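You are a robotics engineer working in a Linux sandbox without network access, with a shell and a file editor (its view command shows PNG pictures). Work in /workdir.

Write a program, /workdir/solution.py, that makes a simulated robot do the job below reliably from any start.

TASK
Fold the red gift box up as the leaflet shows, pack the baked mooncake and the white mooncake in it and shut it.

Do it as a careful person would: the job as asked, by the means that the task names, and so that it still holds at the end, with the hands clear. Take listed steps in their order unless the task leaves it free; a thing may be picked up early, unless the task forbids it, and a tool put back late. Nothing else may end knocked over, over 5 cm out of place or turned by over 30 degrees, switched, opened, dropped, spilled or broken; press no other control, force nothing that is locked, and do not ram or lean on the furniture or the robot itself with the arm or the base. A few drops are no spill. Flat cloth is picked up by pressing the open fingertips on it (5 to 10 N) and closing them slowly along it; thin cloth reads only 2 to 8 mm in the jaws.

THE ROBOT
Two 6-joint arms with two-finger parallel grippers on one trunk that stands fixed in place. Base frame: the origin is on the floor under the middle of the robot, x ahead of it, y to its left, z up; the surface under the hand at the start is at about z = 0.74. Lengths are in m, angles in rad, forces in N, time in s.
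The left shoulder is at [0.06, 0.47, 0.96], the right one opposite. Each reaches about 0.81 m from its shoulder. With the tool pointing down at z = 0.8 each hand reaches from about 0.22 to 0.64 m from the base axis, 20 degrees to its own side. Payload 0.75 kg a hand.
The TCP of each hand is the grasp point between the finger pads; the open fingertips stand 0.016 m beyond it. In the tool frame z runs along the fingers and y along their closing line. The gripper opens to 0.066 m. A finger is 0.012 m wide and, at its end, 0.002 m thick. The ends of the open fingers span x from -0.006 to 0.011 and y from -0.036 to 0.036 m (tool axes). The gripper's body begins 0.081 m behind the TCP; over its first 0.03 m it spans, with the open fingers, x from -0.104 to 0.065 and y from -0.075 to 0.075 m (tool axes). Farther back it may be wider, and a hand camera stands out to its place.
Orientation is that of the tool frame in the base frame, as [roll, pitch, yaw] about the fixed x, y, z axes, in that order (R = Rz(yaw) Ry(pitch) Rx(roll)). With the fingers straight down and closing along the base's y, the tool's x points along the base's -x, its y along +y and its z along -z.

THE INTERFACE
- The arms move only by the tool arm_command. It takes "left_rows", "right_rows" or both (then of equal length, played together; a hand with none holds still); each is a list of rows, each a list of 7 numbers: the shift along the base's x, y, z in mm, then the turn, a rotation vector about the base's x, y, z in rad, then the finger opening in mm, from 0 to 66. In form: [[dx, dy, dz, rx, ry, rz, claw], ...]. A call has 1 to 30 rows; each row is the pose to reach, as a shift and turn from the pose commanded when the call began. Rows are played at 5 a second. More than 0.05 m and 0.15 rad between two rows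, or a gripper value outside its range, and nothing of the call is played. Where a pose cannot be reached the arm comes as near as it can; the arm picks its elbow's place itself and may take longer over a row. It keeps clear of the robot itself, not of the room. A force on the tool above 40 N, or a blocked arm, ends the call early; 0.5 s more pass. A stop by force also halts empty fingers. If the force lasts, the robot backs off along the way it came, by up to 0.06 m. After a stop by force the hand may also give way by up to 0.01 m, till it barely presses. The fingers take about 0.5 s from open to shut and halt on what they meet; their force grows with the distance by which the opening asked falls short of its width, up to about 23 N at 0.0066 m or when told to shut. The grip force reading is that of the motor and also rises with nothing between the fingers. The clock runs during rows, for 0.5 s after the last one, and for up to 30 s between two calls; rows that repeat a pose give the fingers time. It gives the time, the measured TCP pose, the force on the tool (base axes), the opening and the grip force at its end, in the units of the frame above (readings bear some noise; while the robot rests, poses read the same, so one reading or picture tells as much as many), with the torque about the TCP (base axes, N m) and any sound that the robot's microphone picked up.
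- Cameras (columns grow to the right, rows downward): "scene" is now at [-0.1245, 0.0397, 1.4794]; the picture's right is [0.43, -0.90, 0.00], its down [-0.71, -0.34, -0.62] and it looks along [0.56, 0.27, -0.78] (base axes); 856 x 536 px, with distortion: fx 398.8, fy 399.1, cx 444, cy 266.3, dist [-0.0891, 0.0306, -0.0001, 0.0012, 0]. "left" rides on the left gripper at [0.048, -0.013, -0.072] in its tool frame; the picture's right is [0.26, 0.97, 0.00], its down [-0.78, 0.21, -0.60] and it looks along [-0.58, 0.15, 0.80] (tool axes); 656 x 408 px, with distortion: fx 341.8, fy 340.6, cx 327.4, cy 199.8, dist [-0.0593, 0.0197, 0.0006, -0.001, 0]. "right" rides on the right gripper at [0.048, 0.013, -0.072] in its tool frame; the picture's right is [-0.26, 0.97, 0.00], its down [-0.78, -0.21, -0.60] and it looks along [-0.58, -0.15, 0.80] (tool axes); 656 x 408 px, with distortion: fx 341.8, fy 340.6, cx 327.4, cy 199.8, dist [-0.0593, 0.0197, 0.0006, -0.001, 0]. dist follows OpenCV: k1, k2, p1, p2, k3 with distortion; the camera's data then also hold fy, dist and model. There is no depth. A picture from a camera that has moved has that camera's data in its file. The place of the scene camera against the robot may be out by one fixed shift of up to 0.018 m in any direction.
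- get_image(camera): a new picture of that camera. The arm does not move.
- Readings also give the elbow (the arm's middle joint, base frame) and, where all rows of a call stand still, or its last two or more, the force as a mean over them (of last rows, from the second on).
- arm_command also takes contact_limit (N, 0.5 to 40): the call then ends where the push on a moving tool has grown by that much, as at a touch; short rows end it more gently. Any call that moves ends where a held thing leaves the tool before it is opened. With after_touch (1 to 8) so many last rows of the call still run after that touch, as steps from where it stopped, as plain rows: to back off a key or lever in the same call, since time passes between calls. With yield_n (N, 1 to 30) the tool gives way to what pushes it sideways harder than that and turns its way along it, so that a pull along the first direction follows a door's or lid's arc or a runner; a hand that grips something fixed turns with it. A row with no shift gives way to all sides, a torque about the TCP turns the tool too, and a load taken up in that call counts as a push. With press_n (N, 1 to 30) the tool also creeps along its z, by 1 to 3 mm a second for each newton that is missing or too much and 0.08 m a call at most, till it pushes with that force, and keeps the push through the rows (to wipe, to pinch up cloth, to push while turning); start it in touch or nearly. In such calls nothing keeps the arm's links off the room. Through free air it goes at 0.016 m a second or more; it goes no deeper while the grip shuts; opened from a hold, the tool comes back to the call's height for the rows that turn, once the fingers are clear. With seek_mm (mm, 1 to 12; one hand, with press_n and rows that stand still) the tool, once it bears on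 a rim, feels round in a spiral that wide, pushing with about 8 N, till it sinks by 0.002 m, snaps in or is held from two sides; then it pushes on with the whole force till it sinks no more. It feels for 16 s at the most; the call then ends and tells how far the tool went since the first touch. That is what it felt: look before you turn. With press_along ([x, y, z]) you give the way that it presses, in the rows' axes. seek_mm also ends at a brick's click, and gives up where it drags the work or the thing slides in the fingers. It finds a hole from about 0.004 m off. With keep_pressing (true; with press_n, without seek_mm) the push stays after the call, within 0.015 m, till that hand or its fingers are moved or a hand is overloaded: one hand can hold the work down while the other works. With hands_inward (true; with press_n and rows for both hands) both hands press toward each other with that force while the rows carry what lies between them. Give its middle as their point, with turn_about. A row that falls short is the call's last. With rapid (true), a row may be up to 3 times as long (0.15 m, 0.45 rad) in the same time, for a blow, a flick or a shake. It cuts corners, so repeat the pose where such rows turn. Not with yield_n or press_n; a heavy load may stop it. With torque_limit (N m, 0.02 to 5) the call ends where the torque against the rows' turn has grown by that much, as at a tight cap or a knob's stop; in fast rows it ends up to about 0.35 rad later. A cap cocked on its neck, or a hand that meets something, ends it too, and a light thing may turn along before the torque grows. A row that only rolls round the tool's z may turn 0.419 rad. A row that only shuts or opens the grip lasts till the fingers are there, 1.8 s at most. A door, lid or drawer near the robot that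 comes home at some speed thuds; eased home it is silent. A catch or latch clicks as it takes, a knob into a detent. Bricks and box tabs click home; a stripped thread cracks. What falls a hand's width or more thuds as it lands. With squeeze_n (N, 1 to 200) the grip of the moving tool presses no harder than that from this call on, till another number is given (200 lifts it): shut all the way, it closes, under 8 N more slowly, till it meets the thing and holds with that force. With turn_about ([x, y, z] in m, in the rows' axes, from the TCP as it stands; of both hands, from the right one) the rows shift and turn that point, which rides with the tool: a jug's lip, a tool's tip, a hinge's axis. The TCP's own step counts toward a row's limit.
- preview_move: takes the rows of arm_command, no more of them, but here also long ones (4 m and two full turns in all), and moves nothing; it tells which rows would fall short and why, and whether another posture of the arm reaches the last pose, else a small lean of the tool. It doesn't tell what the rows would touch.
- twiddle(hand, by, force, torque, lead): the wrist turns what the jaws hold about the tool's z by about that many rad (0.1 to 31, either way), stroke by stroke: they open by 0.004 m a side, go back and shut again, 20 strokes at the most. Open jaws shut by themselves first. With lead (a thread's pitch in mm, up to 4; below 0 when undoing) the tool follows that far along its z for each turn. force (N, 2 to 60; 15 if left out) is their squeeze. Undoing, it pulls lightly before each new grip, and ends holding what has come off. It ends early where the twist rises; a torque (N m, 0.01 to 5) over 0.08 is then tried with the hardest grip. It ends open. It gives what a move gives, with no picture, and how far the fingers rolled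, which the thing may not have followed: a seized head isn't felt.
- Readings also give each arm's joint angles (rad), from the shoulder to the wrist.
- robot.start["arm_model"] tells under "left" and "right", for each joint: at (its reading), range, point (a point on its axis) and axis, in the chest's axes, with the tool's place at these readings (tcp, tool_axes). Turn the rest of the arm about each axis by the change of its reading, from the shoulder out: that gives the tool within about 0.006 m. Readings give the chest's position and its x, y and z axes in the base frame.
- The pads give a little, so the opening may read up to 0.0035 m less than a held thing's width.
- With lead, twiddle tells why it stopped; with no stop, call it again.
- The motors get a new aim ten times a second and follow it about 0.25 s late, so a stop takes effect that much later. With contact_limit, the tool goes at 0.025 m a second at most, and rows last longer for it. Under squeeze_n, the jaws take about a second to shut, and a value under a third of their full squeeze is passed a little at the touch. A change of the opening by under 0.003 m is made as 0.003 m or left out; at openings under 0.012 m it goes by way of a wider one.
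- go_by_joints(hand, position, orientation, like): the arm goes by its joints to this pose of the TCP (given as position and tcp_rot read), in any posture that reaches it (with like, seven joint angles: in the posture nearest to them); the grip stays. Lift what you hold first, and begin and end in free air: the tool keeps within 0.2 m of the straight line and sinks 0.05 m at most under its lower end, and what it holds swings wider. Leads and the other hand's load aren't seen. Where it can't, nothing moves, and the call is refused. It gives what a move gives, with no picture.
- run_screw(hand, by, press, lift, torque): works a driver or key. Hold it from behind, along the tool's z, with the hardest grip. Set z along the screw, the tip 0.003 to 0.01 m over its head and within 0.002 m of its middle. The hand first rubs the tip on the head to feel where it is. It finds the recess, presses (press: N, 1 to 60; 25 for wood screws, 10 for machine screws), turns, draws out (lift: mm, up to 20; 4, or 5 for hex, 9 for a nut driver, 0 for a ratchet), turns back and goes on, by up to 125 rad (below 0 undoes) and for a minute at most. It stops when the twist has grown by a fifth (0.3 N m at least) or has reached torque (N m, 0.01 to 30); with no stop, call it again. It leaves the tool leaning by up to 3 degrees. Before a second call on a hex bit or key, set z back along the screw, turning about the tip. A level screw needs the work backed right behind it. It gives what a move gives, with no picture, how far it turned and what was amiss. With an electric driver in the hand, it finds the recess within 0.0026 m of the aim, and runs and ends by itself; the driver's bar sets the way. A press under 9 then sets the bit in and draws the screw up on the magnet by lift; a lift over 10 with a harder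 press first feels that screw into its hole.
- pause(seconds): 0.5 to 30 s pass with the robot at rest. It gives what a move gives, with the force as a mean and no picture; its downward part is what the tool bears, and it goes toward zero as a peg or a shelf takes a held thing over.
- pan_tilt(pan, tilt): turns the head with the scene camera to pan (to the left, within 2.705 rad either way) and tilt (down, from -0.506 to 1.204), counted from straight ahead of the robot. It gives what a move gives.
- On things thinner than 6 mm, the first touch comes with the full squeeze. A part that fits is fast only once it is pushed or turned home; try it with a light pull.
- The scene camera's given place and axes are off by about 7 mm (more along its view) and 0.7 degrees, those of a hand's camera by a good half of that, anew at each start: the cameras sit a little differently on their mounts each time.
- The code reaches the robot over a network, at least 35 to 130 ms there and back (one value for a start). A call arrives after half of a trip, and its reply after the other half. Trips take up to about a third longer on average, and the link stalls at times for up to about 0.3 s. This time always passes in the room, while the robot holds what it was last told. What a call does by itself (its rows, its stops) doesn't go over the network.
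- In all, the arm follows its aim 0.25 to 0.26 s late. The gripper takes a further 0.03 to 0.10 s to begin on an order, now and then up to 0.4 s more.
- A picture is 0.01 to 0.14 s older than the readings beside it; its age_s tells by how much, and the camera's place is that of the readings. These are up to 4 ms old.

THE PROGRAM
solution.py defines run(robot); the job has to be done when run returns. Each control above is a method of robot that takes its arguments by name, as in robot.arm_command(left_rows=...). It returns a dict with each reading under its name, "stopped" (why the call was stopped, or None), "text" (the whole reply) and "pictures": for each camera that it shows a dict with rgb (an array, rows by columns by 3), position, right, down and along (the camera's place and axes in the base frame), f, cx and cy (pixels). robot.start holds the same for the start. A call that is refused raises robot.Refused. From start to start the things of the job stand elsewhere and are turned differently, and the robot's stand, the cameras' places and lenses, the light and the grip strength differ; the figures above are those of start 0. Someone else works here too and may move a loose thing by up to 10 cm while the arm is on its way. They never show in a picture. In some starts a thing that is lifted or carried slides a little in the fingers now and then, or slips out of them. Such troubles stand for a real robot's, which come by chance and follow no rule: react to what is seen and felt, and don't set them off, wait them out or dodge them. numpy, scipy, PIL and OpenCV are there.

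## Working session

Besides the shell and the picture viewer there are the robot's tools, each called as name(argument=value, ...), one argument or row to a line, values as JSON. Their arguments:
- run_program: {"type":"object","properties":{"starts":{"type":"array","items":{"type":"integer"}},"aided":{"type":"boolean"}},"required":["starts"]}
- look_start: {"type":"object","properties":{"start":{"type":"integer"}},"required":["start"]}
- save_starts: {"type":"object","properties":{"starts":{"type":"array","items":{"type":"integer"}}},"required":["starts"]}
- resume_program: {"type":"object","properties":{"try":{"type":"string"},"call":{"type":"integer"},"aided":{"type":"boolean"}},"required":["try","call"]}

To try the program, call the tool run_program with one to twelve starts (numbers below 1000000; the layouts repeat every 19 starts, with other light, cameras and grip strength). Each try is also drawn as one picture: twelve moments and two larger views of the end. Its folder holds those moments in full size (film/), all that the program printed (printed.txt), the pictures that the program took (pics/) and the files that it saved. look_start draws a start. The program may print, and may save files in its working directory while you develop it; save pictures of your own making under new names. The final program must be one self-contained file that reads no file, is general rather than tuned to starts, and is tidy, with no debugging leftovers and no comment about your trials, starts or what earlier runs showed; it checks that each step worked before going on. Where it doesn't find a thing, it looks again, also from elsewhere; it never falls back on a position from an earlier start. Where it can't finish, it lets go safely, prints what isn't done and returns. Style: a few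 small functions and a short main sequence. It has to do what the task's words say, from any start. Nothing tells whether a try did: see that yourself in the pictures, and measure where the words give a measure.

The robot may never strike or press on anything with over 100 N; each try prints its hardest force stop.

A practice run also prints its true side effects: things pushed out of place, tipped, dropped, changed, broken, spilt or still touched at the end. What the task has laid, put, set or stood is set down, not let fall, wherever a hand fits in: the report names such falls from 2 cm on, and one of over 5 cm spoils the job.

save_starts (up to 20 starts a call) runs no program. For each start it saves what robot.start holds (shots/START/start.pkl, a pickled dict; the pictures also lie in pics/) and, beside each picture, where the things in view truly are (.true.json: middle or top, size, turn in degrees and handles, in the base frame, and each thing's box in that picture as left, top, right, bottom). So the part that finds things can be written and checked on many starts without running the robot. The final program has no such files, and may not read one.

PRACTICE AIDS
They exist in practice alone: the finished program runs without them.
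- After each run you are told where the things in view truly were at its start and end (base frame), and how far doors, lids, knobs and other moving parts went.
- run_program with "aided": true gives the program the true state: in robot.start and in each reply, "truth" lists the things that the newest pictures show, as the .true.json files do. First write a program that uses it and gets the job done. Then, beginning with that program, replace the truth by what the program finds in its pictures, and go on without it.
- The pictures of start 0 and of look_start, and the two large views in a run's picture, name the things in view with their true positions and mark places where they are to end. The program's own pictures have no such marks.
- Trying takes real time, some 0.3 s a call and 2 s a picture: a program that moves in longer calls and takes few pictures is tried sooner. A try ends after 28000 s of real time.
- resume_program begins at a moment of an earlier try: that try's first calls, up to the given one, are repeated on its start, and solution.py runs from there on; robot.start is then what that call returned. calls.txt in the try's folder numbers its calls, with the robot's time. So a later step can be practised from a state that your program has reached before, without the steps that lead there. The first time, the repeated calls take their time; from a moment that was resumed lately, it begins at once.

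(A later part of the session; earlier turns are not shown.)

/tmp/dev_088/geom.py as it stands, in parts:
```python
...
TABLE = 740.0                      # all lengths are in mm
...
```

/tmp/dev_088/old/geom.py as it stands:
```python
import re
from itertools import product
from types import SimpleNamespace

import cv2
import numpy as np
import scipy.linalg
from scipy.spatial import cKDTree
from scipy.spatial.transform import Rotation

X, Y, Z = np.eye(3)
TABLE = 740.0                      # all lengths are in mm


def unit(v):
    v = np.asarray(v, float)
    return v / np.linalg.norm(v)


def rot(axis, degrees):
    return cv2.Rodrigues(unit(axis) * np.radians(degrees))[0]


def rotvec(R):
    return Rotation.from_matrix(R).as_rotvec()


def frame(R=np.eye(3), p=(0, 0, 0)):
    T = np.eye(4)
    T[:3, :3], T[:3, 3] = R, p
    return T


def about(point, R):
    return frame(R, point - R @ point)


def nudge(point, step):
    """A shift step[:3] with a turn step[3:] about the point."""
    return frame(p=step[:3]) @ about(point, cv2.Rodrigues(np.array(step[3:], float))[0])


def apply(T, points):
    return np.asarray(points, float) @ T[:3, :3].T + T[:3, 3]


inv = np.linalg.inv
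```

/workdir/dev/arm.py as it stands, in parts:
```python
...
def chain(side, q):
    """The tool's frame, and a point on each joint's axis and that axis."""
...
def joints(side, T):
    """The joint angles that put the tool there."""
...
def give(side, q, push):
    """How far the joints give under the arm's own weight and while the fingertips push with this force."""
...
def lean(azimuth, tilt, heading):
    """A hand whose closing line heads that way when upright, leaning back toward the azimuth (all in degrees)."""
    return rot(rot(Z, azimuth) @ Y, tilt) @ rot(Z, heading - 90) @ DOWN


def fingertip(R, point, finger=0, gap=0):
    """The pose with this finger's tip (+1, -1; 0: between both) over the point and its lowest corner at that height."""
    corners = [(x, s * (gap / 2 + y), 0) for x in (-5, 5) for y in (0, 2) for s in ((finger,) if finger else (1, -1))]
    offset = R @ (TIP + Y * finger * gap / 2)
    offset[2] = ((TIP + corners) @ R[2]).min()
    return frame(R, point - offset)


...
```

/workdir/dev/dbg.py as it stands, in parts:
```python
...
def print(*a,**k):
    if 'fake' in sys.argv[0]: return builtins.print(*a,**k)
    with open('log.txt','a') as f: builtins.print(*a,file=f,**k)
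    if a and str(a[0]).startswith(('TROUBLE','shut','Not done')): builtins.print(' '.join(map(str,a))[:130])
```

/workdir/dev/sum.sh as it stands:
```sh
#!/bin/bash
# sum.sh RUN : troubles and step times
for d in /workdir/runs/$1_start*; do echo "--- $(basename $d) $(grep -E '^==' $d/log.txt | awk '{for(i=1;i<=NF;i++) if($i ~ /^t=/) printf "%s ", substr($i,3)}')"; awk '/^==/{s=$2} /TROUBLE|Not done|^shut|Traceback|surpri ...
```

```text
truly, at the end (base frame, m): red gift box middle [0.409, -0.073, 0.741], turned 0.0 degrees; red gift box wall top middle [0.409, -0.121, 0.793], turned to 80.7 degrees (shut 90.0, open 0.0); red gift box front wall middle [0.409, -0.124, 0.767], turned to 89.5 degrees (shut 90.0, open 0.0); red gift box inner wall middle [0.409, -0.117, 0.768], turned to 98.4 degrees (shut 90.0, open 0.0); red gift box lid flap middle [0.409, -0.113, 0.766], turned to 84.4 degrees (shut 90.0, open 0.0); red gift box left side middle [0.328, -0.072, 0.767], turned to 90.0 degrees (shut 90.0, open 0.0); red gift box left lid wing middle [0.333, -0.067, 0.772], turned to 93.2 degrees (shut 90.0, open 0.0); red gift box lid middle [0.409, -0.065, 0.79], turned to 95.3 degrees (shut 90.0, open 0.0); red gift box left back ear middle [0.357, -0.024, 0.767], turned to 89.5 degrees (shut 90.0, open 0.0); red gift box right lid wing middle [0.484, -0.067, 0.773], turned to 96.8 degrees (shut 90.0, open 0.0); red gift box back wall middle [0.41, -0.02, 0.767], turned to 87.7 degrees (shut 90.0, open 0.0); red gift box right side middle [0.491, -0.073, 0.767], turned to 90.1 degrees (shut 90.0, open 0.0); red gift box right back ear middle [0.463, -0.024, 0.767], turned to 89.5 degrees (shut 90.0, open 0.0); altar set leaflet middle [0.605, -0.132, 0.873],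 turned 87.0 degrees; gift box leaflet middle [0.592, 0.629, 0.873], turned -90.0 degrees
truly, parts that move: red gift box back wall turns from 90 (shut) to 0 (open) degrees: -0 at the start, -0.1 to 90.5 on the way, 87.7 at the end; red gift box right back ear turns from 90 (shut) to 0 (open) degrees: 0 at the start, -35.6 to 166.9 on the way, 89.5 at the end; red gift box right side turns from 90 (shut) to 0 (open) degrees: -0 at the start, -0 to 150 on the way, 90.1 at the end; red gift box right lid wing turns from 90 (shut) to 0 (open) degrees: 0 at the start, 0 to 172 on the way, 96.8 at the end; red gift box lid turns from 90 (shut) to 0 (open) degrees: -0 at the start, -1.6 to 95.3 on the way, 95.3 at the end; red gift box front wall turns from 90 (shut) to 0 (open) degrees: -0 at the start, -0.1 to 90.6 on the way, 89.5 at the end; red gift box right front ear turns from 90 (shut) to 0 (open) degrees: -0 at the start, -41.4 to 166.6 on the way, 89.6 at the end; red gift box lid flap turns from 90 (shut) to 0 (open) degrees: -0 at the start, -0 to 109 on the way, 84.4 at the end
shut back=90 flap=84 lid=93 | back=87.7 lid=95.3 flap=84.4 wing+=96.8 wing-=93.2 front=89.5 tab [-44.07, 1.62]

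start 35: the program ran to its end; ended at 1281 s after 666 calls; force stops 0; side effects: none; picture: runs/095_start35/film.png
truly, at the start (base frame, m): red gift box middle [0.441, 0.205, 0.741], turned -12.0 degrees; baked mooncake middle [0.414, -0.091, 0.755], turned -27.0 degrees; red gift box inside top [0.441, 0.207, 0.743], turned -12.0 degrees; white mooncake middle [0.461, -0.22, 0.755], turned -89.0 degrees; red gift box back wall middle [0.457, 0.281, 0.741], turned to -0.0 degrees (shut 90.0, open 0.0); red gift box lid middle [0.473, 0.351, 0.741], turned to -0.0 degrees (shut 90.0, open 0.0); red gift box left lid wing middle [0.381, 0.373, 0.741], turned to 0.0 degrees (shut 90.0, open 0.0); red gift box left back ear middle [0.353, 0.303, 0.741], turned to 0.0 degrees (shut 90.0, open 0.0); red gift box lid flap middle [0.487, 0.417, 0.741], turned to -0.0 degrees (shut 90.0, open 0.0); red gift box right lid wing middle [0.565, 0.333, 0.741], turned to 0.0 degrees (shut 90.0, open 0.0); red gift box right back ear middle [0.562, 0.258, 0.741], turned to 0.0 degrees (shut 90.0, open 0.0); red gift box inner wall middle [0.413, 0.074, 0.741], turned to -0.0 degrees (shut 90.0, open 0.0); red gift box left side middle [0.336, 0.228, 0.741], turned to -0.0 degrees (shut 90.0, open 0.0); red gift box right side middle [0.546, 0.182, 0.741], turned to -0.0 degrees (shut 90.0, open 0.0); red gift box wall top middle [0.419, 0.101, 0.741], turned to -0.0 degrees (shut 90.0, open 0.0); red gift box front wall middle [0.425, 0.13, 0.741], turned to -0.0 degrees (shut 90.0, open 0.0)
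truly, at the end (base frame, m): red gift box middle [0.399, -0.076, 0.741], turned -1.0 degrees; white mooncake middle [0.428, -0.072, 0.758], turned -89.0 degrees; red gift box wall top middle [0.399, -0.124, 0.793], turned to 86.7 degrees (shut 90.0, open 0.0); red gift box front wall middle [0.399, -0.127, 0.767], turned to 89.4 degrees (shut 90.0, open 0.0); red gift box inner wall middle [0.399, -0.12, 0.768], turned to 92.5 degrees (shut 90.0, open 0.0); red gift box lid flap middle [0.399, -0.116, 0.767], turned to 84.5 degrees (shut 90.0, open 0.0); red gift box left side middle [0.318, -0.074, 0.767], turned to 90.1 degrees (shut 90.0, open 0.0); red gift box left lid wing middle [0.323, -0.069, 0.773], turned to 91.7 degrees (shut 90.0, open 0.0); red gift box lid middle [0.399, -0.068, 0.79], turned to 95.2 degrees (shut 90.0, open 0.0); red gift box right front ear middle [0.451, -0.125, 0.767], turned to 89.6 degrees (shut 90.0, open 0.0); red gift box right lid wing middle [0.475, -0.071, 0.773], turned to 94.9 degrees (shut 90.0, open 0.0); red gift box back wall middle [0.4, -0.023, 0.767], turned to 87.7 degrees (shut 90.0, open 0.0); red gift box right side middle [0.481, -0.077, 0.767], turned to 90.4 degrees (shut 90.0, open 0.0); red gift box right back ear middle [0.453, -0.028, 0.767], turned to 89.5 degrees (shut 90.0, open 0.0); altar set leaflet middle [0.691, -0.23, 0.873], turned 90.0 degrees; gift box leaflet middle [0.699, 0.53, 0.873], turned -90.0 degrees
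truly, parts that move: red gift box back wall turns from 90 (shut) to 0 (open) degrees: -0 at the start, -0.1 to 90.5 on the way, 87.7 at the end; red gift box lid turns from 90 (shut) to 0 (open) degrees: -0 at the start, -0.3 to 95.2 on the way, 95.2 at the end; red gift box left lid wing turns from 90 (shut) to 0 (open) degrees: 0 at the start, 0 to 161.9 on the way, 91.7 at the end; red gift box left back ear turns from 90 (shut) to 0 (open) degrees: 0 at the start, -72.6 to 162.1 on the way, 89.5 at the end; red gift box lid flap turns from 90 (shut) to 0 (open) degrees: -0 at the start, -0 to 115.7 on the way, 84.5 at the end; red gift box right lid wing turns from 90 (shut) to 0 (open) degrees: 0 at the start, 0 to 172 on the way, 94.9 at the end; red gift box right back ear turns from 90 (shut) to 0 (open) degrees: 0 at the start, -76.4 to 166.8 on the way, 89.5 at the end; red gift box inner wall turns from 90 (shut) to 0 (open) degrees: -0 at the start, -1.5 to 109.1 on the way, 92.5 at the end
shut back=90 flap=84 lid=93 | back=87.7 lid=95.2 flap=84.5 wing+=94.9 wing-=91.7 front=89.4 tab [-44.08, 0.93]
```

```bash
cd /workdir; dev/sum.sh 095 12 | grep -v "^20: shut" | cut -c1-175; head -30 runs/095_start2/log.txt | cut -c1-170
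```

```text
--- 095_start11 5 51 566 637 731 835 895 952 1012 1093 1144 1191 1252 1280 1297 1366 1448 1512 1603 1638 1668 
1:    STOP left stopped in row 5 (left hand): the force on the tool passed its limit at 40 N (the readings [array([403.5, 285.3, 756.5]), array([ 294.9, 
1: TROUBLE lay_out () the left arm stopped short: stopped in row 5 (left hand): the force on the tool passed its limit at 40 N (the readings are from aft
1:    arrive left [ 1.8 -1.1  6.5] [0. 0. 0.] True
1:    STOP left stopped in row 7 (left hand): the force on the tool passed its limit at 40 N (the readings [array([404.2, 278.9, 756.5]), array([ 295.8, 
1: TROUBLE lay_out () the left arm stopped short: stopped in row 7 (left hand): the force on the tool passed its limit at 40 N (the readings are from aft
1:    arrive left [ 4.1 -2.   7.7] [0. 0. 0.] True
1:    STOP left stopped in row 7 (left hand): the force on the tool passed its limit at 40 N (the readings [array([409.9, 274.4, 757. ]), array([ 296.8, 
1: TROUBLE lay_out () the left arm stopped short: stopped in row 7 (left hand): the force on the tool passed its limit at 40 N (the readings are from aft
1:    arrive left [ 3.5 -2.2  7.4] [0. 0. 0.] True
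10:    STOP right stopped in row 6 (right hand): the held thing left the tool; the commanded pose is now the [array([405.3,  93.4, 760.1]), array([400.3, 
11:    arrive right [ 6.5  4.6 15.4] [ 0.4  0.2 -1.3] True
11:    arrive left [ 4.7 -1.9 10.7] [-1.3  0.1 -0. ] True
--- 095_start13 5 31 375 435 521 616 674 732 790 848 892 940 996 1020 1041 1107 1166 1208 1412 1445 1472 
1: TROUBLE lay_out () the baked cake is not where it should be |  box [569. 347. 741.] 71 t0
1:    arrive right [-0.3  6.4 26.4] [ 0.  -0.4 -2.4] True
17: TROUBLE raise_back () cannot make out the box's back and lid | back=32 flap=47 box [406. -89. 741.] -2 t0
17:    arrive left [ 6.3 -1.4 11.8] [ 0.8  0.5 -1.5] True
17:    arrive right [6.1 4.6 8.7] [-0.9  0.2 -2.4] True
--- 095_start14 5 55 323 377 489 600 690 748 809 907 992 1040 1098 1124 1140 1210 1294 1355 1444 1479 1509 
8:    arrive right [2.  1.9 7.3] [0.6 1.3 2.2] False
15:    arrive right [ 2.  -5.5 -4.5] [-1.4 -2.3 -4. ] False
--- 095_start15 4 62 541 594 673 774 842 907 968 1050 1100 1149 1214 1238 1258 1323 1404 1469 1561 1594 1622 
1:    STOP left stopped in row 26 (left hand): the force on the tool passed its limit at 40 N (the reading [array([358.7, 266.7, 756.8]), array([ 292.7, 
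1: TROUBLE lay_out () the left arm stopped short: stopped in row 26 (left hand): the force on the tool passed its limit at 40 N (the readings are from af
1:    arrive left [ 4.6 -2.5  4.7] [0. 0. 0.] True
16:    arrive right [1.5 2.  7.4] [-0.5  0.4 -1.5] False
--- 095_start17 4 55 576 650 738 871 935 993 1053 1146 1192 1248 1307 1333 1351 1418 1477 1515 1606 1640 1668 
1:    STOP left stopped in row 5 (left hand): the force on the tool passed its limit at 45 N (the readings [array([424.1, 347.2, 757.3]), array([ 288.5, 
1: TROUBLE lay_out () the left arm stopped short: stopped in row 5 (left hand): the force on the tool passed its limit at 45 N (the readings are from aft
1:    arrive left [3.1 0.9 7.5] [0. 0. 0.] True
1:    STOP left stopped in row 5 (left hand): the force on the tool passed its limit at 46 N (the readings [array([421.1, 348.5, 757.2]), array([ 289.4, 
1: TROUBLE lay_out () the left arm stopped short: stopped in row 5 (left hand): the force on the tool passed its limit at 46 N (the readings are from aft
1:    arrive left [ 4.1 -2.3  6.6] [0. 0. 0.] True
1:    STOP left stopped in row 5 (left hand): the force on the tool passed its limit at 44 N (the readings [array([421. , 347.6, 757.4]), array([ 290.5, 
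1: TROUBLE lay_out () the left arm stopped short: stopped in row 5 (left hand): the force on the tool passed its limit at 44 N (the readings are from aft
1:    arrive left [ 3.1 -0.1  7.9] [0. 0. 0.] True
1:    STOP left stopped in row 5 (left hand): the force on the tool passed its limit at 44 N (the readings [array([422.2, 348.3, 757.2]), array([ 291.5, 
1: TROUBLE lay_out () the left arm stopped short: stopped in row 5 (left hand): the force on the tool passed its limit at 44 N (the readings are from aft
1:    arrive left [ 5.3 -1.4  7. ] [0. 0. 0.] True
--- 095_start18 5 51 288 344 424 524 593 656 714 792 881 928 984 1009 1030 1098 1149 1211 1328 1364 1392 
--- 095_start19 5 56 435 489 622 721 792 860 918 995 1080 1128 1189 1216 1265 1362 1421 1462 1557 1602 1630 
10:    STOP right stopped in row 4 (right hand): the held thing left the tool; the commanded pose is now the [array([394.3,  95.6, 752.7]), array([399.7, 
11:    arrive right [ 2.9  6.9 17.9] [-0.1  0.5  1.2] True
11:    arrive left [ 4.4 -3.9  9.1] [0.3 0.2 0. ] True
--- 095_start2 6 
0:    arrive right [-0.8 -7.3 13.4] [0. 0. 0.] False
0:    arrive right [-1.4 10.6  7.2] [0. 0. 0.] False
0:    arrive right [ -1.4 -17.8 -10.2] [0. 0. 0.] False
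0:    arrive right [-17.2 -21.5 -23.4] [0. 0. 0.] False
0:    STOP right stopped in row 11 (right hand): the arm was blocked; the commanded pose is now the measure [array([297.5, 381.3, 930.4]), array([394.4, 
0: TROUBLE get_bearings () the right arm stopped short: stopped in row 11 (right hand): the arm was blocked; the commanded pose is now the measured one |
0:    arrive right [-2.   0.3 23.9] [0. 0. 0.] True
0:    arrive left [ 2.5 -1.2  5.1] [0. 0. 0.] True
0: TROUBLE get_bearings () cannot make out the box's bottom |  box [370. 330. 741.] 56 t0
0:    arrive right [-0.1  2.2 13.8] [0. 0. 0.] True
0:    arrive left [ 3.  -0.5  7.1] [0. 0. 0.] True
0: TROUBLE get_bearings () cannot make out the box's bottom |  box [370. 330. 741.] 56 t0
--- 095_start3 5 50 309 360 439 544 602 660 718 800 854 901 956 983 1002 1070 1128 1172 1286 1330 1379 
19:    STOP right stopped in row 6 (right hand): the held thing left the tool; the commanded pose is now the [array([288.9, 368.2, 930.9]), array([ 425.4,
19: TROUBLE pack_cake ('white',) the right arm stopped short: stopped in row 6 (right hand): the held thing left the tool; the commanded pose is now the m
19:    arrive right [3.7 2.5 9.6] [-0.3 -0.4 -0.7] True
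--- 095_start35 5 55 182 231 309 405 464 524 583 657 735 782 838 862 881 946 993 1054 1146 1180 1208 
--- 095_start6 5 57 315 371 452 550 611 672 727 806 864 919 979 1005 1026 1096 1163 1206 1290 1332 1361 
5:    arrive right [4.2 3.5 9.6] [0.7 0.9 1.8] False
--- 095_start7 4 53 342 403 490 588 647 707 764 821 861 908 964 989 1009 1078 1139 1181 1305 1341 1372 
8:    arrive right [6.3 1.8 5.4] [2.1 0.8 0.9] False
17:    STOP right out of reach [array([332.1,  66.1, 883.8]), array([375.8, -39.2, 863.6])]
17: TROUBLE raise_back () the right arm stopped short: out of reach | back=16 flap=50 box [403. -73. 741.] -1 t0
17:    arrive left [ 3.9 -3.4 13.3] [ 0.5  0.7 -0.1] True
17:    arrive right [2.4 3.7 6.8] [ 0.3  0.1 -2.1] True
19:    arrive right [ 2.2 -2.9 -6.4] [ 0.6  0.2 -0.8] False
== 0 get_bearings t=6 cpu 1 wall 5
search ['1.00 360 330 56', '0.85 305 365 -124']
cake True 0.98 0.43
cake False 0.88 0.39
survey [  1. 360. 330.   1.] {'baked': array([ 430.2, -114.4,  740. ]), 'white': array([280.7,  58.3, 740. ])}
mount left [ 3.  -0.5  2.7]
calib left [True, True, True, True, True] [-0.2  0.4  0.5 -5.  -0.9  1.3] [-0.5  1.4  6.7] [363.2 320.7] 54.4  box [370. 330. 741.] 56 t0
   arrive right [-0.8 -7.3 13.4] [0. 0. 0.] False
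mount right [-3.   1.5  2.9]
   arrive right [-1.4 10.6  7.2] [0. 0. 0.] False
   arrive right [ -1.4 -17.8 -10.2] [0. 0. 0.] False
   arrive right [-17.2 -21.5 -23.4] [0. 0. 0.] False
calib right [True, True, True] [-0.4 -0.6 -2.8  1.  -4.7 -1.4] [ -0.7  -1.  -19. ] [365.  324.6] 55.3  box [370. 330. 741.] 56 t0
   STOP right stopped in row 11 (right hand): the arm was blocked; the commanded pose is now the measure [array([297.5, 381.3, 930.4]), array([394.4, -62.4, 941.1])]
TROUBLE get_bearings () the right arm stopped short: stopped in row 11 (right hand): the arm was blocked; the commanded pose is now the measured one |  box [370. 330. 741
   arrive right [-2.   0.3 23.9] [0. 0. 0.] True
search ['1.02 365 320 55', '0.87 305 360 -125']
cake True 0.98 0.48
cake False 0.90 0.38
survey [  1. 365. 320.   1.] {'baked': array([ 433., -123.,  740.]), 'white': array([284.1,  48.8, 740. ])}
   arrive left [ 2.5 -1.2  5.1] [0. 0. 0.] True
calib left [True, True, True, True, True] [ 0.5  0.7  0.5 -4.9 -0.9  1.2] [-0.1  1.6  8.4] [364.6 325. ] 55.3  box [370. 330. 741.] 56 t0
look 17 r n 58 share 0.12 mis 0.08 step [-0.4  2.7  1.5] [-0.1 -0.1 -0.1] 
look 18 r n 15 share 0.03 mis 0.06 step [ 3.  -3.5 -2.4] [ 0.1  0.1 -0.1] 
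look 19 r n 25 share 0.05 mis 0.09 step [-2.9  2.2  4.9] [-1.   1.5 -1.3] 
TROUBLE get_bearings () cannot make out the box's bottom |  box [370. 330. 741.] 56 t0
   arrive right [-0.1  2.2 13.8] [0. 0. 0.] True
search ['1.02 365 325 55', '0.87 305 365 -125']
cake True 0.98 0.46
cake False 0.90 0.38
```

```bash
cd /workdir; cat > /tmp/h.py <<'EOF'
import sys; sys.path.insert(0,'/workdir'); from solution import *
def cmd(side,T,push): q=joints(side,T); return chain(side,q-give(side,q,push))[0]
T=fingertip(lean(0,0,60),(380,330,TABLE+3))
for p in (0,18): print('left push',p,(cmd('left',T,-p*Z)-T)[:3,3])
T=fingertip(lean(0,0,120),(340,-190,TABLE)); print('right',(cmd('right',T,0*Z)-T)[:3,3])
T=fingertip(lean(-100,30,-10),(405,93,TABLE+4)); print('right lock',(cmd('right',T,0*Z)-T)[:3,3])
for p in ((403,285),(358,266),(424,347),(500,200)):
    T=fingertip(lean(0,0,60),(*p,TABLE+3)); print(p,[(cmd('left',T,-f*Z)-T)[:3,3] for f in (0,13)])
EOF
python3 /tmp/h.py; for s in 11 15 17; do grep -B7 -m1 "STOP" runs/095_start$s/log.txt | cut -c1-200; done; grep "calib" runs/095_start{11,15,17}/log.txt | cut -c1-170
```

```text
  turn plan -52 [0. 0.] [array([  77., -138.,    0.]), 121, np.float64(-20.0)]
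  plan shove | l cost 0.33 tilt 9 az -40 cam -101
   shove [  77. -138.] -20 to [352.  38.] miss [-0. -6.] yaw 122 124 l touch -0.7 lag [2.7 0. ] dz -0.5 F [-6.  5.  4.] reach 467
  turn plan 36 [ -1. 102.] [array([  77., -138.,    0.]), 121, np.float64(-20.0)]
   drag [ -1. 102.] to [351. 134.] miss [ -4. -13.] yaw 124 128 l touch -0.2 lag [2.8 4.2] dz 0.4 F [ 2. -4.  3.] reach 438
  turn plan -37 [0. 0.] [array([  77., -138.,    0.]), 121, np.float64(-20.0)]
  plan shove | l cost 0.30 tilt 3 az 151 cam -89
   STOP left stopped in row 5 (left hand): the force on the tool passed its limit at 40 N (the readings [array([403.5, 285.3, 756.5]), array([ 294.9, -267.1,  936. ])]
   drag [18. 55.] to [531. 274.] miss [ -9. -23.] yaw -83 -93 l touch -1.1 lag [6.5 8.1] dz 0.1 F [ 1. -4.  5.] reach 480
  turn plan 245 [ 0.  37.3] [array([ -77., -138.,    0.]), 121, np.float64(20.0)]
   drag [ 0. 37.] to [522. 288.] miss [-5. -7.] yaw -93 -101 l touch -1.5 lag [ 5.1 14.6] dz 0.4 F [ 3. -7.  6.] reach 491
  turn plan 415 [-12.6   7.2] [array([ -77., -138.,    0.]), 121, np.float64(35.0)]
   drag [-13.   7.] to [504. 288.] miss [ 1. -1.] yaw -101 -102 l touch -1.5 lag [-1.3  0.8] dz 0.6 F [ 7. -4.  5.] reach 475
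  turn plan 384 [0. 0.] [array([ -77., -138.,    0.]), 121, np.float64(35.0)]
  plan shove | l cost 0.53 tilt 3 az 170 cam 50
   STOP left stopped in row 26 (left hand): the force on the tool passed its limit at 40 N (the reading [array([358.7, 266.7, 756.8]), array([ 292.7, -274.2,  932.4])]
  plan shove | r cost 0.53 tilt 18 az -130 cam 111
   shove [-66. 215.] -35 to [428. 243.] miss [10. 14.] yaw 121 123 r touch -0.9 lag [-12.7   6.5] dz 0.5 F [-1. -9.  6.] reach 577
  turn plan 39 [-87.2 -66.3] [array([  77., -138.,    0.]), 121, np.float64(-20.0)]
look 20 l n 15 share 0.68 mis 0.00 step [ 1.1  0.  -0.3] [ 0.  -0.   0.1] 
   drag [-87. -66.] to [351. 190.] miss [10.  4.] yaw 123 122 l touch -0.6 lag [-4.1 -4.8] dz -0.3 F [ 5. -0.  6.] reach 402
  turn plan -28 [0. 0.] [array([  77., -138.,    0.]), 121, np.float64(-20.0)]
  plan shove | l cost 0.30 tilt 3 az 162 cam 42
   STOP left stopped in row 5 (left hand): the force on the tool passed its limit at 45 N (the readings [array([424.1, 347.2, 757.3]), array([ 288.5, -271.9,  930.8])]
runs/095_start11/log.txt:calib left [True, True, True, True, True] [ 0.3  0.4  0.   2.  -1.2 -0.7] [ 0.  -1.1  2.6] [389.9 252.2] 144.8  box [384. 244. 741.] 144 t0
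runs/095_start11/log.txt:calib right [True, True, True] [-0.9 -0.4 -0.1  4.1  3.2 -0.7] [9.4 0.9 0.7] [379.1 248.1] 144.1  box [384. 244. 741.] 144 t0
runs/095_start11/log.txt:calib right [True, True, True, True, True] [-0.7 -0.  -0.3  4.1  3.3 -0.5] [11.6  0.3  3.9] [391.7  75.1] 3.3  box [394.  70. 741.] 3 t0
runs/095_start11/log.txt:calib left [True, True, True, True, True] [-0.1  0.2 -0.2  1.9 -1.1 -0.5] [-10.4  -1.1   0.6] [392.   74.6] 3.4  box [394.  70. 741.] 3 t0
runs/095_start15/log.txt:calib left [True, True, True, True, True] [-0.   0.6 -0.2 -1.2  3.7 -0.6] [3.1 2.5 4.1] [409.3 168.4] -74.3  box [422. 168. 741.] -74 t0
runs/095_start15/log.txt:calib right [True, True, True, True] [-0.  -0.1 -0.5 -0.2  0.4 -2.3] [-5.9  2.8 -1.4] [417.3 168.9] -73.6  box [422. 168. 741.] -74 t0
runs/095_start15/log.txt:calib right [True, True, True, True, True] [ 0.4 -0.2  0.  -0.5 -0.1 -1.8] [-3.6  2.2 -0.7] [403.9  48.3] -2.0  box [409.  46. 742.] -2 t0
runs/095_start15/log.txt:calib left [True, True, True, True, True] [ 0.8  0.7 -0.3 -1.4  3.9 -0.5] [ 5.7 -0.3  3.6] [404.   48.3] -2.1  box [409.  46. 742.] -2 t0
runs/095_start17/log.txt:calib left [True, True, True, True, True] [ 0.4 -0.1 -0.4  0.8 -0.1  0.7] [ 0.7  0.3 -3.2] [420.7 253.3] 157.0  box [415. 246. 741.] 156 t0
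runs/095_start17/log.txt:calib right [True, True, True] [-0.6 -0.5  0.5  2.2  0.7 -2.8] [4.5 2.5 1.2] [415.  248.5] 156.4  box [415. 246. 741.] 156 t0
runs/095_start17/log.txt:calib right [True, True, True, True, True] [-0.4 -0.   0.4  1.8  0.3 -2. ] [5.4 1.3 4.9] [404.7  16.8] 3.4  box [403.  15. 741.] 3 t0
runs/095_start17/log.txt:calib left [True, True, True, True, True] [-0.3  0.1 -0.5  0.9 -0.5  0.7] [-4.  -0.4 -2.1] [404.7  16.7] 3.4  box [403.  15. 741.] 3 t0
```

View /workdir/runs/095_start2/film.png

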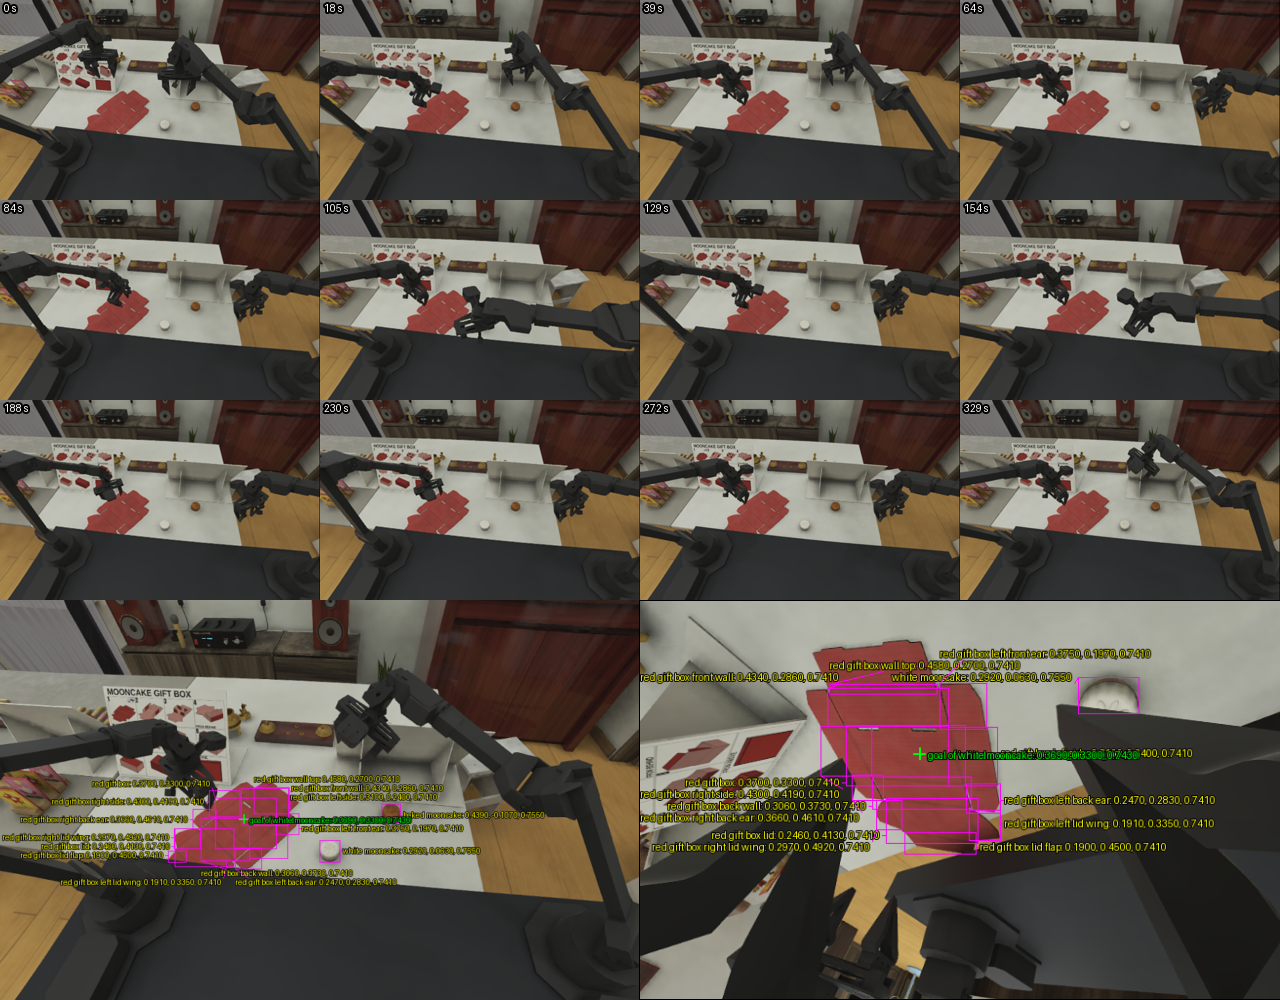

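```bash
cd /workdir; ls dev; wc -l dev/*.py; cat dev/mk.sh; cat dev/final.sh; cat dev/head.txt
```

```text
arm.py
box.py
cakes.py
callno.sh
dbg.py
ed.py
fake.py
ff.sh
final.sh
find.py
fitlag.py
geo.py
geom.py
head.txt
kin.py
looks.py
main.py
mk.sh
mont.py
old
pics.py
plot.py
relook.py
show.py
steps.py
sum.sh
trueposes.json
util.py
vis.py
world.py
x2.py
   242 dev/arm.py
   113 dev/box.py
   137 dev/cakes.py
    72 dev/dbg.py
     9 dev/ed.py
    58 dev/fake.py
    77 dev/find.py
    31 dev/fitlag.py
    28 dev/geo.py
    48 dev/geom.py
    18 dev/kin.py
     8 dev/looks.py
    80 dev/main.py
    14 dev/mont.py
     8 dev/pics.py
    19 dev/plot.py
    19 dev/relook.py
    15 dev/show.py
   763 dev/steps.py
    16 dev/util.py
   197 dev/vis.py
   257 dev/world.py
    15 dev/x2.py
  2244 total
#!/bin/bash
# mk.sh ['python line'] : the dev build, with that line appended
cd /workdir/dev; (cat geom.py box.py vis.py find.py arm.py world.py steps.py cakes.py main.py show.py dbg.py; echo "$1") > ../solution.py
#!/bin/bash
# the final build: no debugging lines
cd /workdir/dev; cat head.txt geom.py box.py vis.py find.py arm.py world.py steps.py cakes.py main.py | grep -v '#D$' > ../solution.py
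"""Fold the red gift box from its flat blank, pack both mooncakes in it and shut it."""
```

```bash
cd /workdir; cat dev/geom.py dev/arm.py
```

```text
import re
from contextlib import contextmanager, suppress
from itertools import product
from types import SimpleNamespace

import cv2
import numpy as np
import scipy.linalg
from scipy.spatial import cKDTree
from scipy.spatial.transform import Rotation

X, Y, Z = np.eye(3)
TABLE = 740.0                      # all lengths are in mm


def unit(v):
    v = np.asarray(v, float)
    return v / np.linalg.norm(v)


def rot(axis, degrees):
    return cv2.Rodrigues(unit(axis) * np.radians(degrees))[0]


def rotvec(R):
    return Rotation.from_matrix(R).as_rotvec()


def frame(R=np.eye(3), p=(0, 0, 0)):
    T = np.eye(4)
    T[:3, :3], T[:3, 3] = R, p
    return T


def about(point, R):
    return frame(R, point - R @ point)


def nudge(point, step):
    """A shift step[:3] with a turn step[3:] about the point."""
    return frame(p=step[:3]) @ about(point, cv2.Rodrigues(np.array(step[3:], float))[0])


def apply(T, points):
    return np.asarray(points, float) @ T[:3, :3].T + T[:3, 3]


inv = np.linalg.inv

# ---------------------------------------------------------------- the arms
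SHOULDER = {'left': np.array([60., 470, 960]), 'right': np.array([60., -470, 960])}
UPPER, FOREARM, HAND = np.array([59.55, 0, 300]), 300.0, 199.8
PLAY = np.array([4.8, 10.4, 7.8, 2, 2, 4]) / 1000          # rad that friction holds each joint back
GIVE = np.array([4, 2.6, 2.65, 11, 7, 20]) / 1000          # rad that it gives for each N m
DOWN = np.diag([-1., 1, -1])
TIP = np.array([3.7, 0, 16.3])                             # between the fingertips, in the tool's frame


class Trouble(Exception):
    """A step did not go as planned."""


def spin(axis, angle):
    return cv2.Rodrigues(axis * angle)[0]


def chain(side, q):
    """The tool's frame, and a point on each joint's axis and that axis."""
    waist = spin(Z, q[0])
    upper = waist @ spin(Y, q[1])
    fore = upper @ spin(Y, q[2])
    rolled = fore @ spin(Z, q[3])
    tool = rolled @ spin(Y, q[4]) @ spin(Z, q[5])
    shoulder = SHOULDER[side]
    elbow = shoulder + upper @ UPPER
    wrist = elbow + fore[:, 2] * FOREARM
    return (frame(tool, wrist + tool[:, 2] * HAND), np.array([shoulder, shoulder, elbow, wrist, wrist, wrist]),
            np.array([Z, waist[:, 1], waist[:, 1], fore[:, 2], rolled[:, 1], tool[:, 2]]))


def joints(side, T):
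    """The joint angles that put the tool there."""
    x, y, z = T[:3, 3] - T[:3, 2] * HAND - SHOULDER[side]
    upper, offset, out = np.linalg.norm(UPPER), np.arctan2(UPPER[0], UPPER[2]), np.hypot(x, y)
    bend = np.arccos(np.clip((out ** 2 + z ** 2 - upper ** 2 - FOREARM ** 2) / (2 * upper * FOREARM), -1, 1))
    q = [np.arctan2(y, x), np.arctan2(out, z) - np.arctan2(FOREARM * np.sin(bend), upper + FOREARM * np.cos(bend))
         - offset, bend + offset]
    M = (spin(Z, q[0]) @ spin(Y, q[1] + q[2])).T @ T[:3, :3]
    return np.array(q + [np.arctan2(M[1, 2], M[0, 2]), np.arccos(np.clip(M[2, 2], -1, 1)), np.arctan2(M[2, 1], -M[2, 0])])


def strain(side, T):
    """How near this pose takes the arm to its limits; from 1 on it is out of bounds."""
    _, shoulder, elbow, roll, pitch, turn = np.degrees(joints(side, T))
    return max((95 - elbow) / 55, (elbow - 120) / 40, (shoulder - 30) / 36, (abs(roll) - 70) / 60,
               (45 - pitch) / 30, (pitch - 90) / 30, (abs(turn) - 120) / 45, 0)


def give(side, q, push):
    """How far the joints give under the arm's own weight and while the fingertips push with this force."""
    tool, points, axes = chain(side, q)
    torque = np.zeros(6)
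    for force, place, count in ((-7.8 * Z, points[1:3].mean(0), 2), (-7.8 * Z, points[2:4].mean(0), 3),
                                (-8.8 * Z, apply(tool, (-10, 0, -110)), 6), (-push, apply(tool, TIP), 6)):
        torque[:count] += (axes * np.cross(place - points, force / 1000)).sum(1)[:count]
    return GIVE * torque


def between(side, A, B, share):
    """On the straight way from A to B, turned as the joints would turn it."""
    a, b = joints(side, A), joints(side, B)
    turn = rotvec(B[:3, :3] @ A[:3, :3].T)
    direct = np.linalg.norm(turn) < 0.3 and abs(a - b).max() < 1
    R = spin(turn, share) @ A[:3, :3] if direct else chain(side, a + (b - a) * share)[0][:3, :3]
    return frame(R, A[:3, 3] + (B[:3, 3] - A[:3, 3]) * share)


def apart(A, B):
    """Distance and angle (degrees) between two frames."""
    return np.linalg.norm(A[:3, 3] - B[:3, 3]), np.degrees(np.linalg.norm(rotvec(A[:3, :3] @ B[:3, :3].T)))


def wrapped(angle):
    return (angle + np.pi) % (2 * np.pi) - np.pi


class Arm:
    """One arm, driven in true poses: its errors of reading, its sag and its friction are allowed for."""
    MIDDLE = np.array([400, 150, TABLE])

    def __init__(self, robot, side):
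        self.robot, self.side = robot, side
        self.signs = np.array([-1, 1, 1, -1, 1, -1]) if side == 'left' else np.ones(6)
        self.error = np.zeros(12)          # of the six joints; shift and turn of the whole arm
        self.other = None                  # the other arm
        self.laden = False                 # whether it carries a cake
        self.lost = True                   # whether the pose that the robot was last told is in doubt
        self.lens = View(robot.start['pictures'][side])
        self.clicks = 0                    # heard while it moved
        self.take(robot.start)
        self.mount, self.mount_seen = inv(self.lens.pose) @ self.read, False      # the tool in the camera's frame
        self.command, self.aim, self.gap = self.read, self.read, round(self.opening)
        self.lead, self.trim, self.push = np.zeros(6), np.zeros(3), np.zeros(3)

    def take(self, reply):
        self.read = frame(Rotation.from_euler('xyz', reply[self.side + '_tcp_rot']).as_matrix(),
                          np.array(reply[self.side + '_position']) * 1000)
        self.q = np.delete(reply[self.side + '_joint angles'], 2) * self.signs
        self.q[:3] = joints(self.side, self.read)[:3]
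        self.opening = reply[self.side + '_finger_gap'] * 1000
        self.reply = reply

    def pose(self, error=None):
        error = self.error if error is None else error
        return nudge(self.MIDDLE, error[6:]) @ chain(self.side, self.q + error[:6])[0]

    def motors(self, T):
        return joints(self.side, inv(nudge(self.MIDDLE, self.error[6:])) @ T) - self.error[:6]

    def view(self):
        """A new picture of this hand's camera, with the camera where it truly is."""
        view = View(self.robot.get_image(camera=self.side)['pictures'][self.side])
        mount = None if self.mount_seen else fit_fingers(view, self.mount, self.opening)
        if not self.mount_seen: print('mount',self.side,None if mount is None else (mount[:3,3]-self.mount[:3,3]))  #D
        if mount is not None:
            self.mount, self.mount_seen = mount, True
        view.pose = self.pose() @ inv(self.mount)
        return view

    def anchor(self, T):
        """Go there by the joints, which also makes the commanded pose known."""
        q = self.motors(T)
        command = chain(self.side, q - give(self.side, q, np.zeros(3)))[0]
        self.take(self.robot.go_by_joints(
            hand=self.side, position=(command[:3, 3] / 1000).tolist(), like=np.insert(q * self.signs, 2, 0).tolist(),
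            orientation=Rotation.from_matrix(command[:3, :3]).as_euler('xyz').tolist()))
        self.command, self.aim, self.lead, self.push, self.lost = command, T, np.zeros(6), np.zeros(3), False

    def rows(self, steps):
        """Rows for these (pose, opening, push) steps, which become the arm's aim."""
        start, before, rows = self.command, self.motors(self.aim), []
        for self.aim, self.gap, self.push in steps:
            last, q = self.command, self.motors(frame(p=self.trim) @ self.aim)
            self.lead = np.clip(self.lead + 10 * wrapped(self.motors(self.aim) - before), -PLAY, PLAY)
            before = self.motors(self.aim)
            self.command = chain(self.side, q + self.lead - give(self.side, q, self.push))[0]
            count = int(max(np.divide(apart(last, self.command), (48, 8.2)))) + 1
            for T in (between(self.side, last, self.command, (i + 1) / count) for i in range(count)):
                rows.append([*map(float, T[:3, 3] - start[:3, 3]), *map(float, rotvec(T[:3, :3] @ start[:3, :3].T)),
                             float(np.clip(self.gap, 0, 66))])
        return rows

    def steps(self, path, pace):
        """The waypoints (pose[, opening[, push]]) cut into steps of at most pace mm."""
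        steps, (A, a, f) = [], (self.aim, self.gap, self.push)
        for B, b, g in ((*point, None, None)[:3] for point in path):
            b, g = a if b is None else b, np.zeros(3) if g is None else g
            turn = sum(apart(between(self.side, A, B, i / 4), between(self.side, A, B, (i + 1) / 4))[1] for i in range(4))
            count = int(max(apart(A, B)[0] + np.linalg.norm(g - f), turn * max(pace / 6.5, 1.2), abs(b - a) / 2) / pace) + 1
            steps += [(between(self.side, A, B, s), a + (b - a) * s, f + (g - f) * s) for s in np.arange(1, count + 1) / count]
            A, a, f = B, b, g
        return steps

    def halted(self):
        self.command, self.aim, self.lead, self.push, self.lost = self.read, self.pose(), np.zeros(6), np.zeros(3), True

    def play(self, steps, beside=None, **options):
        """One call with these steps, and those beside them for the other arm; gives why it stopped short, if it did."""
        rows = {arm.side + '_rows': arm.rows(own) for arm, own in ((self, steps), (self.other, beside)) if own}
        reply = self.robot.arm_command(**rows, **options)
        why = reply['stopped'] or 'out of reach' * ('out of reach' in reply['text'])
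        if why: print('   STOP',self.side,why[:90],[np.array(reply[s+'_position'])*1000 for s in ('left','right')])  #D
        self.clicks += str(reply.get('heard')).count('click')
        for arm in (self, self.other):
            arm.take(reply)
            if why:
                arm.halted()
        return why

    def follow(self, path, pace=8, **options):
        steps, held = self.steps(path, pace), (self.other.aim, None, self.other.push)
        while steps:
            why = self.play(steps[:26], **options)
            if why and ('left the tool' not in why or self.laden or self.other.play(self.other.steps([held], 8))):
                raise Trouble(f'the {self.side} arm stopped short: {why}')
            steps = self.steps(steps[int(re.search(r'row (\d+)', why + ' row 26')[1]):], pace * 2) if why else steps[26:]

    def go(self, T=None, gap=None, push=None, pace=30, **options):
        self.follow([(self.aim if T is None else T, gap, push)], pace, **options)

    def rise(self, height, gap=None):
        self.go(frame(p=Z * height) @ self.aim, gap, pace=min(30, height / 2))

    def insist(self, direction, most):
        """Push harder along this direction, with at most so many N, until the hand has got to its aim."""
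        for _ in range(5):
            miss = (self.aim[:3, 3] - self.pose()[:3, 3]) @ direction
            more = min(0.9 * miss, most - self.push @ direction)
            if more < 1:
                break
            self.go(push=self.push + more * direction, pace=4)
        return miss

    def arrive(self):
        """In free air: make the commanded pose known again, if a stop has changed it."""
        if apart(self.aim, self.pose())[0] > 7 or self.lost: print('   arrive',self.side,(self.pose()-self.aim)[:3,3],self.trim,self.lost)  #D
        if self.lost or apart(self.aim, self.pose())[0] > 12:
            with suppress(self.robot.Refused):
                self.anchor(self.aim)

    def settle(self, within=0.7):
        """In free air: take out what is left between the aim and the pose."""
        for _ in range(4):
            aim, miss = self.aim, self.aim[:3, 3] - self.pose()[:3, 3]
            if not within < np.linalg.norm(miss) < 8:
                break
            self.trim = np.clip(self.trim + 0.4 * miss, -4, 4)
            self.aim = self.pose()
            self.go(aim)


def lean(azimuth, tilt, heading):
    """A hand whose closing line heads that way when upright, leaning back toward the azimuth (all in degrees)."""
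    return rot(rot(Z, azimuth) @ Y, tilt) @ rot(Z, heading - 90) @ DOWN


def fingertip(R, point, finger=0, gap=0):
    """The pose with this finger's tip (+1, -1; 0: between both) over the point and its lowest corner at that height."""
    corners = [(x, s * (gap / 2 + y), 0) for x in (-5, 5) for y in (0, 2) for s in ((finger,) if finger else (1, -1))]
    offset = R @ (TIP + Y * finger * gap / 2)
    offset[2] = ((TIP + corners) @ R[2]).min()
    return frame(R, point - offset)


def block(*spans):
    """Points on a grid that fills these (from, to) spans."""
    axes = [np.linspace(a, b, int(abs(b - a) / 16) + 2) for a, b in spans]
    return np.stack(np.meshgrid(*axes), -1).reshape(-1, 3)


BODY = np.vstack([block((-22, 22), (-75, 75), (-69, -100)), block((45, 65), (-25, 25), (-68, -100)),
                  block((-108, -22), (-22, 22), (-89, -124)), block((-30, 30), (-32, 32), (-115, -215))])
FINGER = np.array([(x, y, TIP[2] - d) for d in np.arange(0, 85, 6) for x in (-1.3 - 0.345 * d, 3.7, 8.75 + 0.2 * d)
                   for y in (0.09 * d, 2 + 0.46 * d)])


def hull(T, gap, pad=0):
    """Points on the hand; its body may be padded."""
    body = BODY + pad * np.sign(BODY - (0, 0, -100))
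    return apply(T, np.vstack([body] + [(FINGER + Y * gap / 2) * (1, s, 1) for s in (1, -1)]))
```

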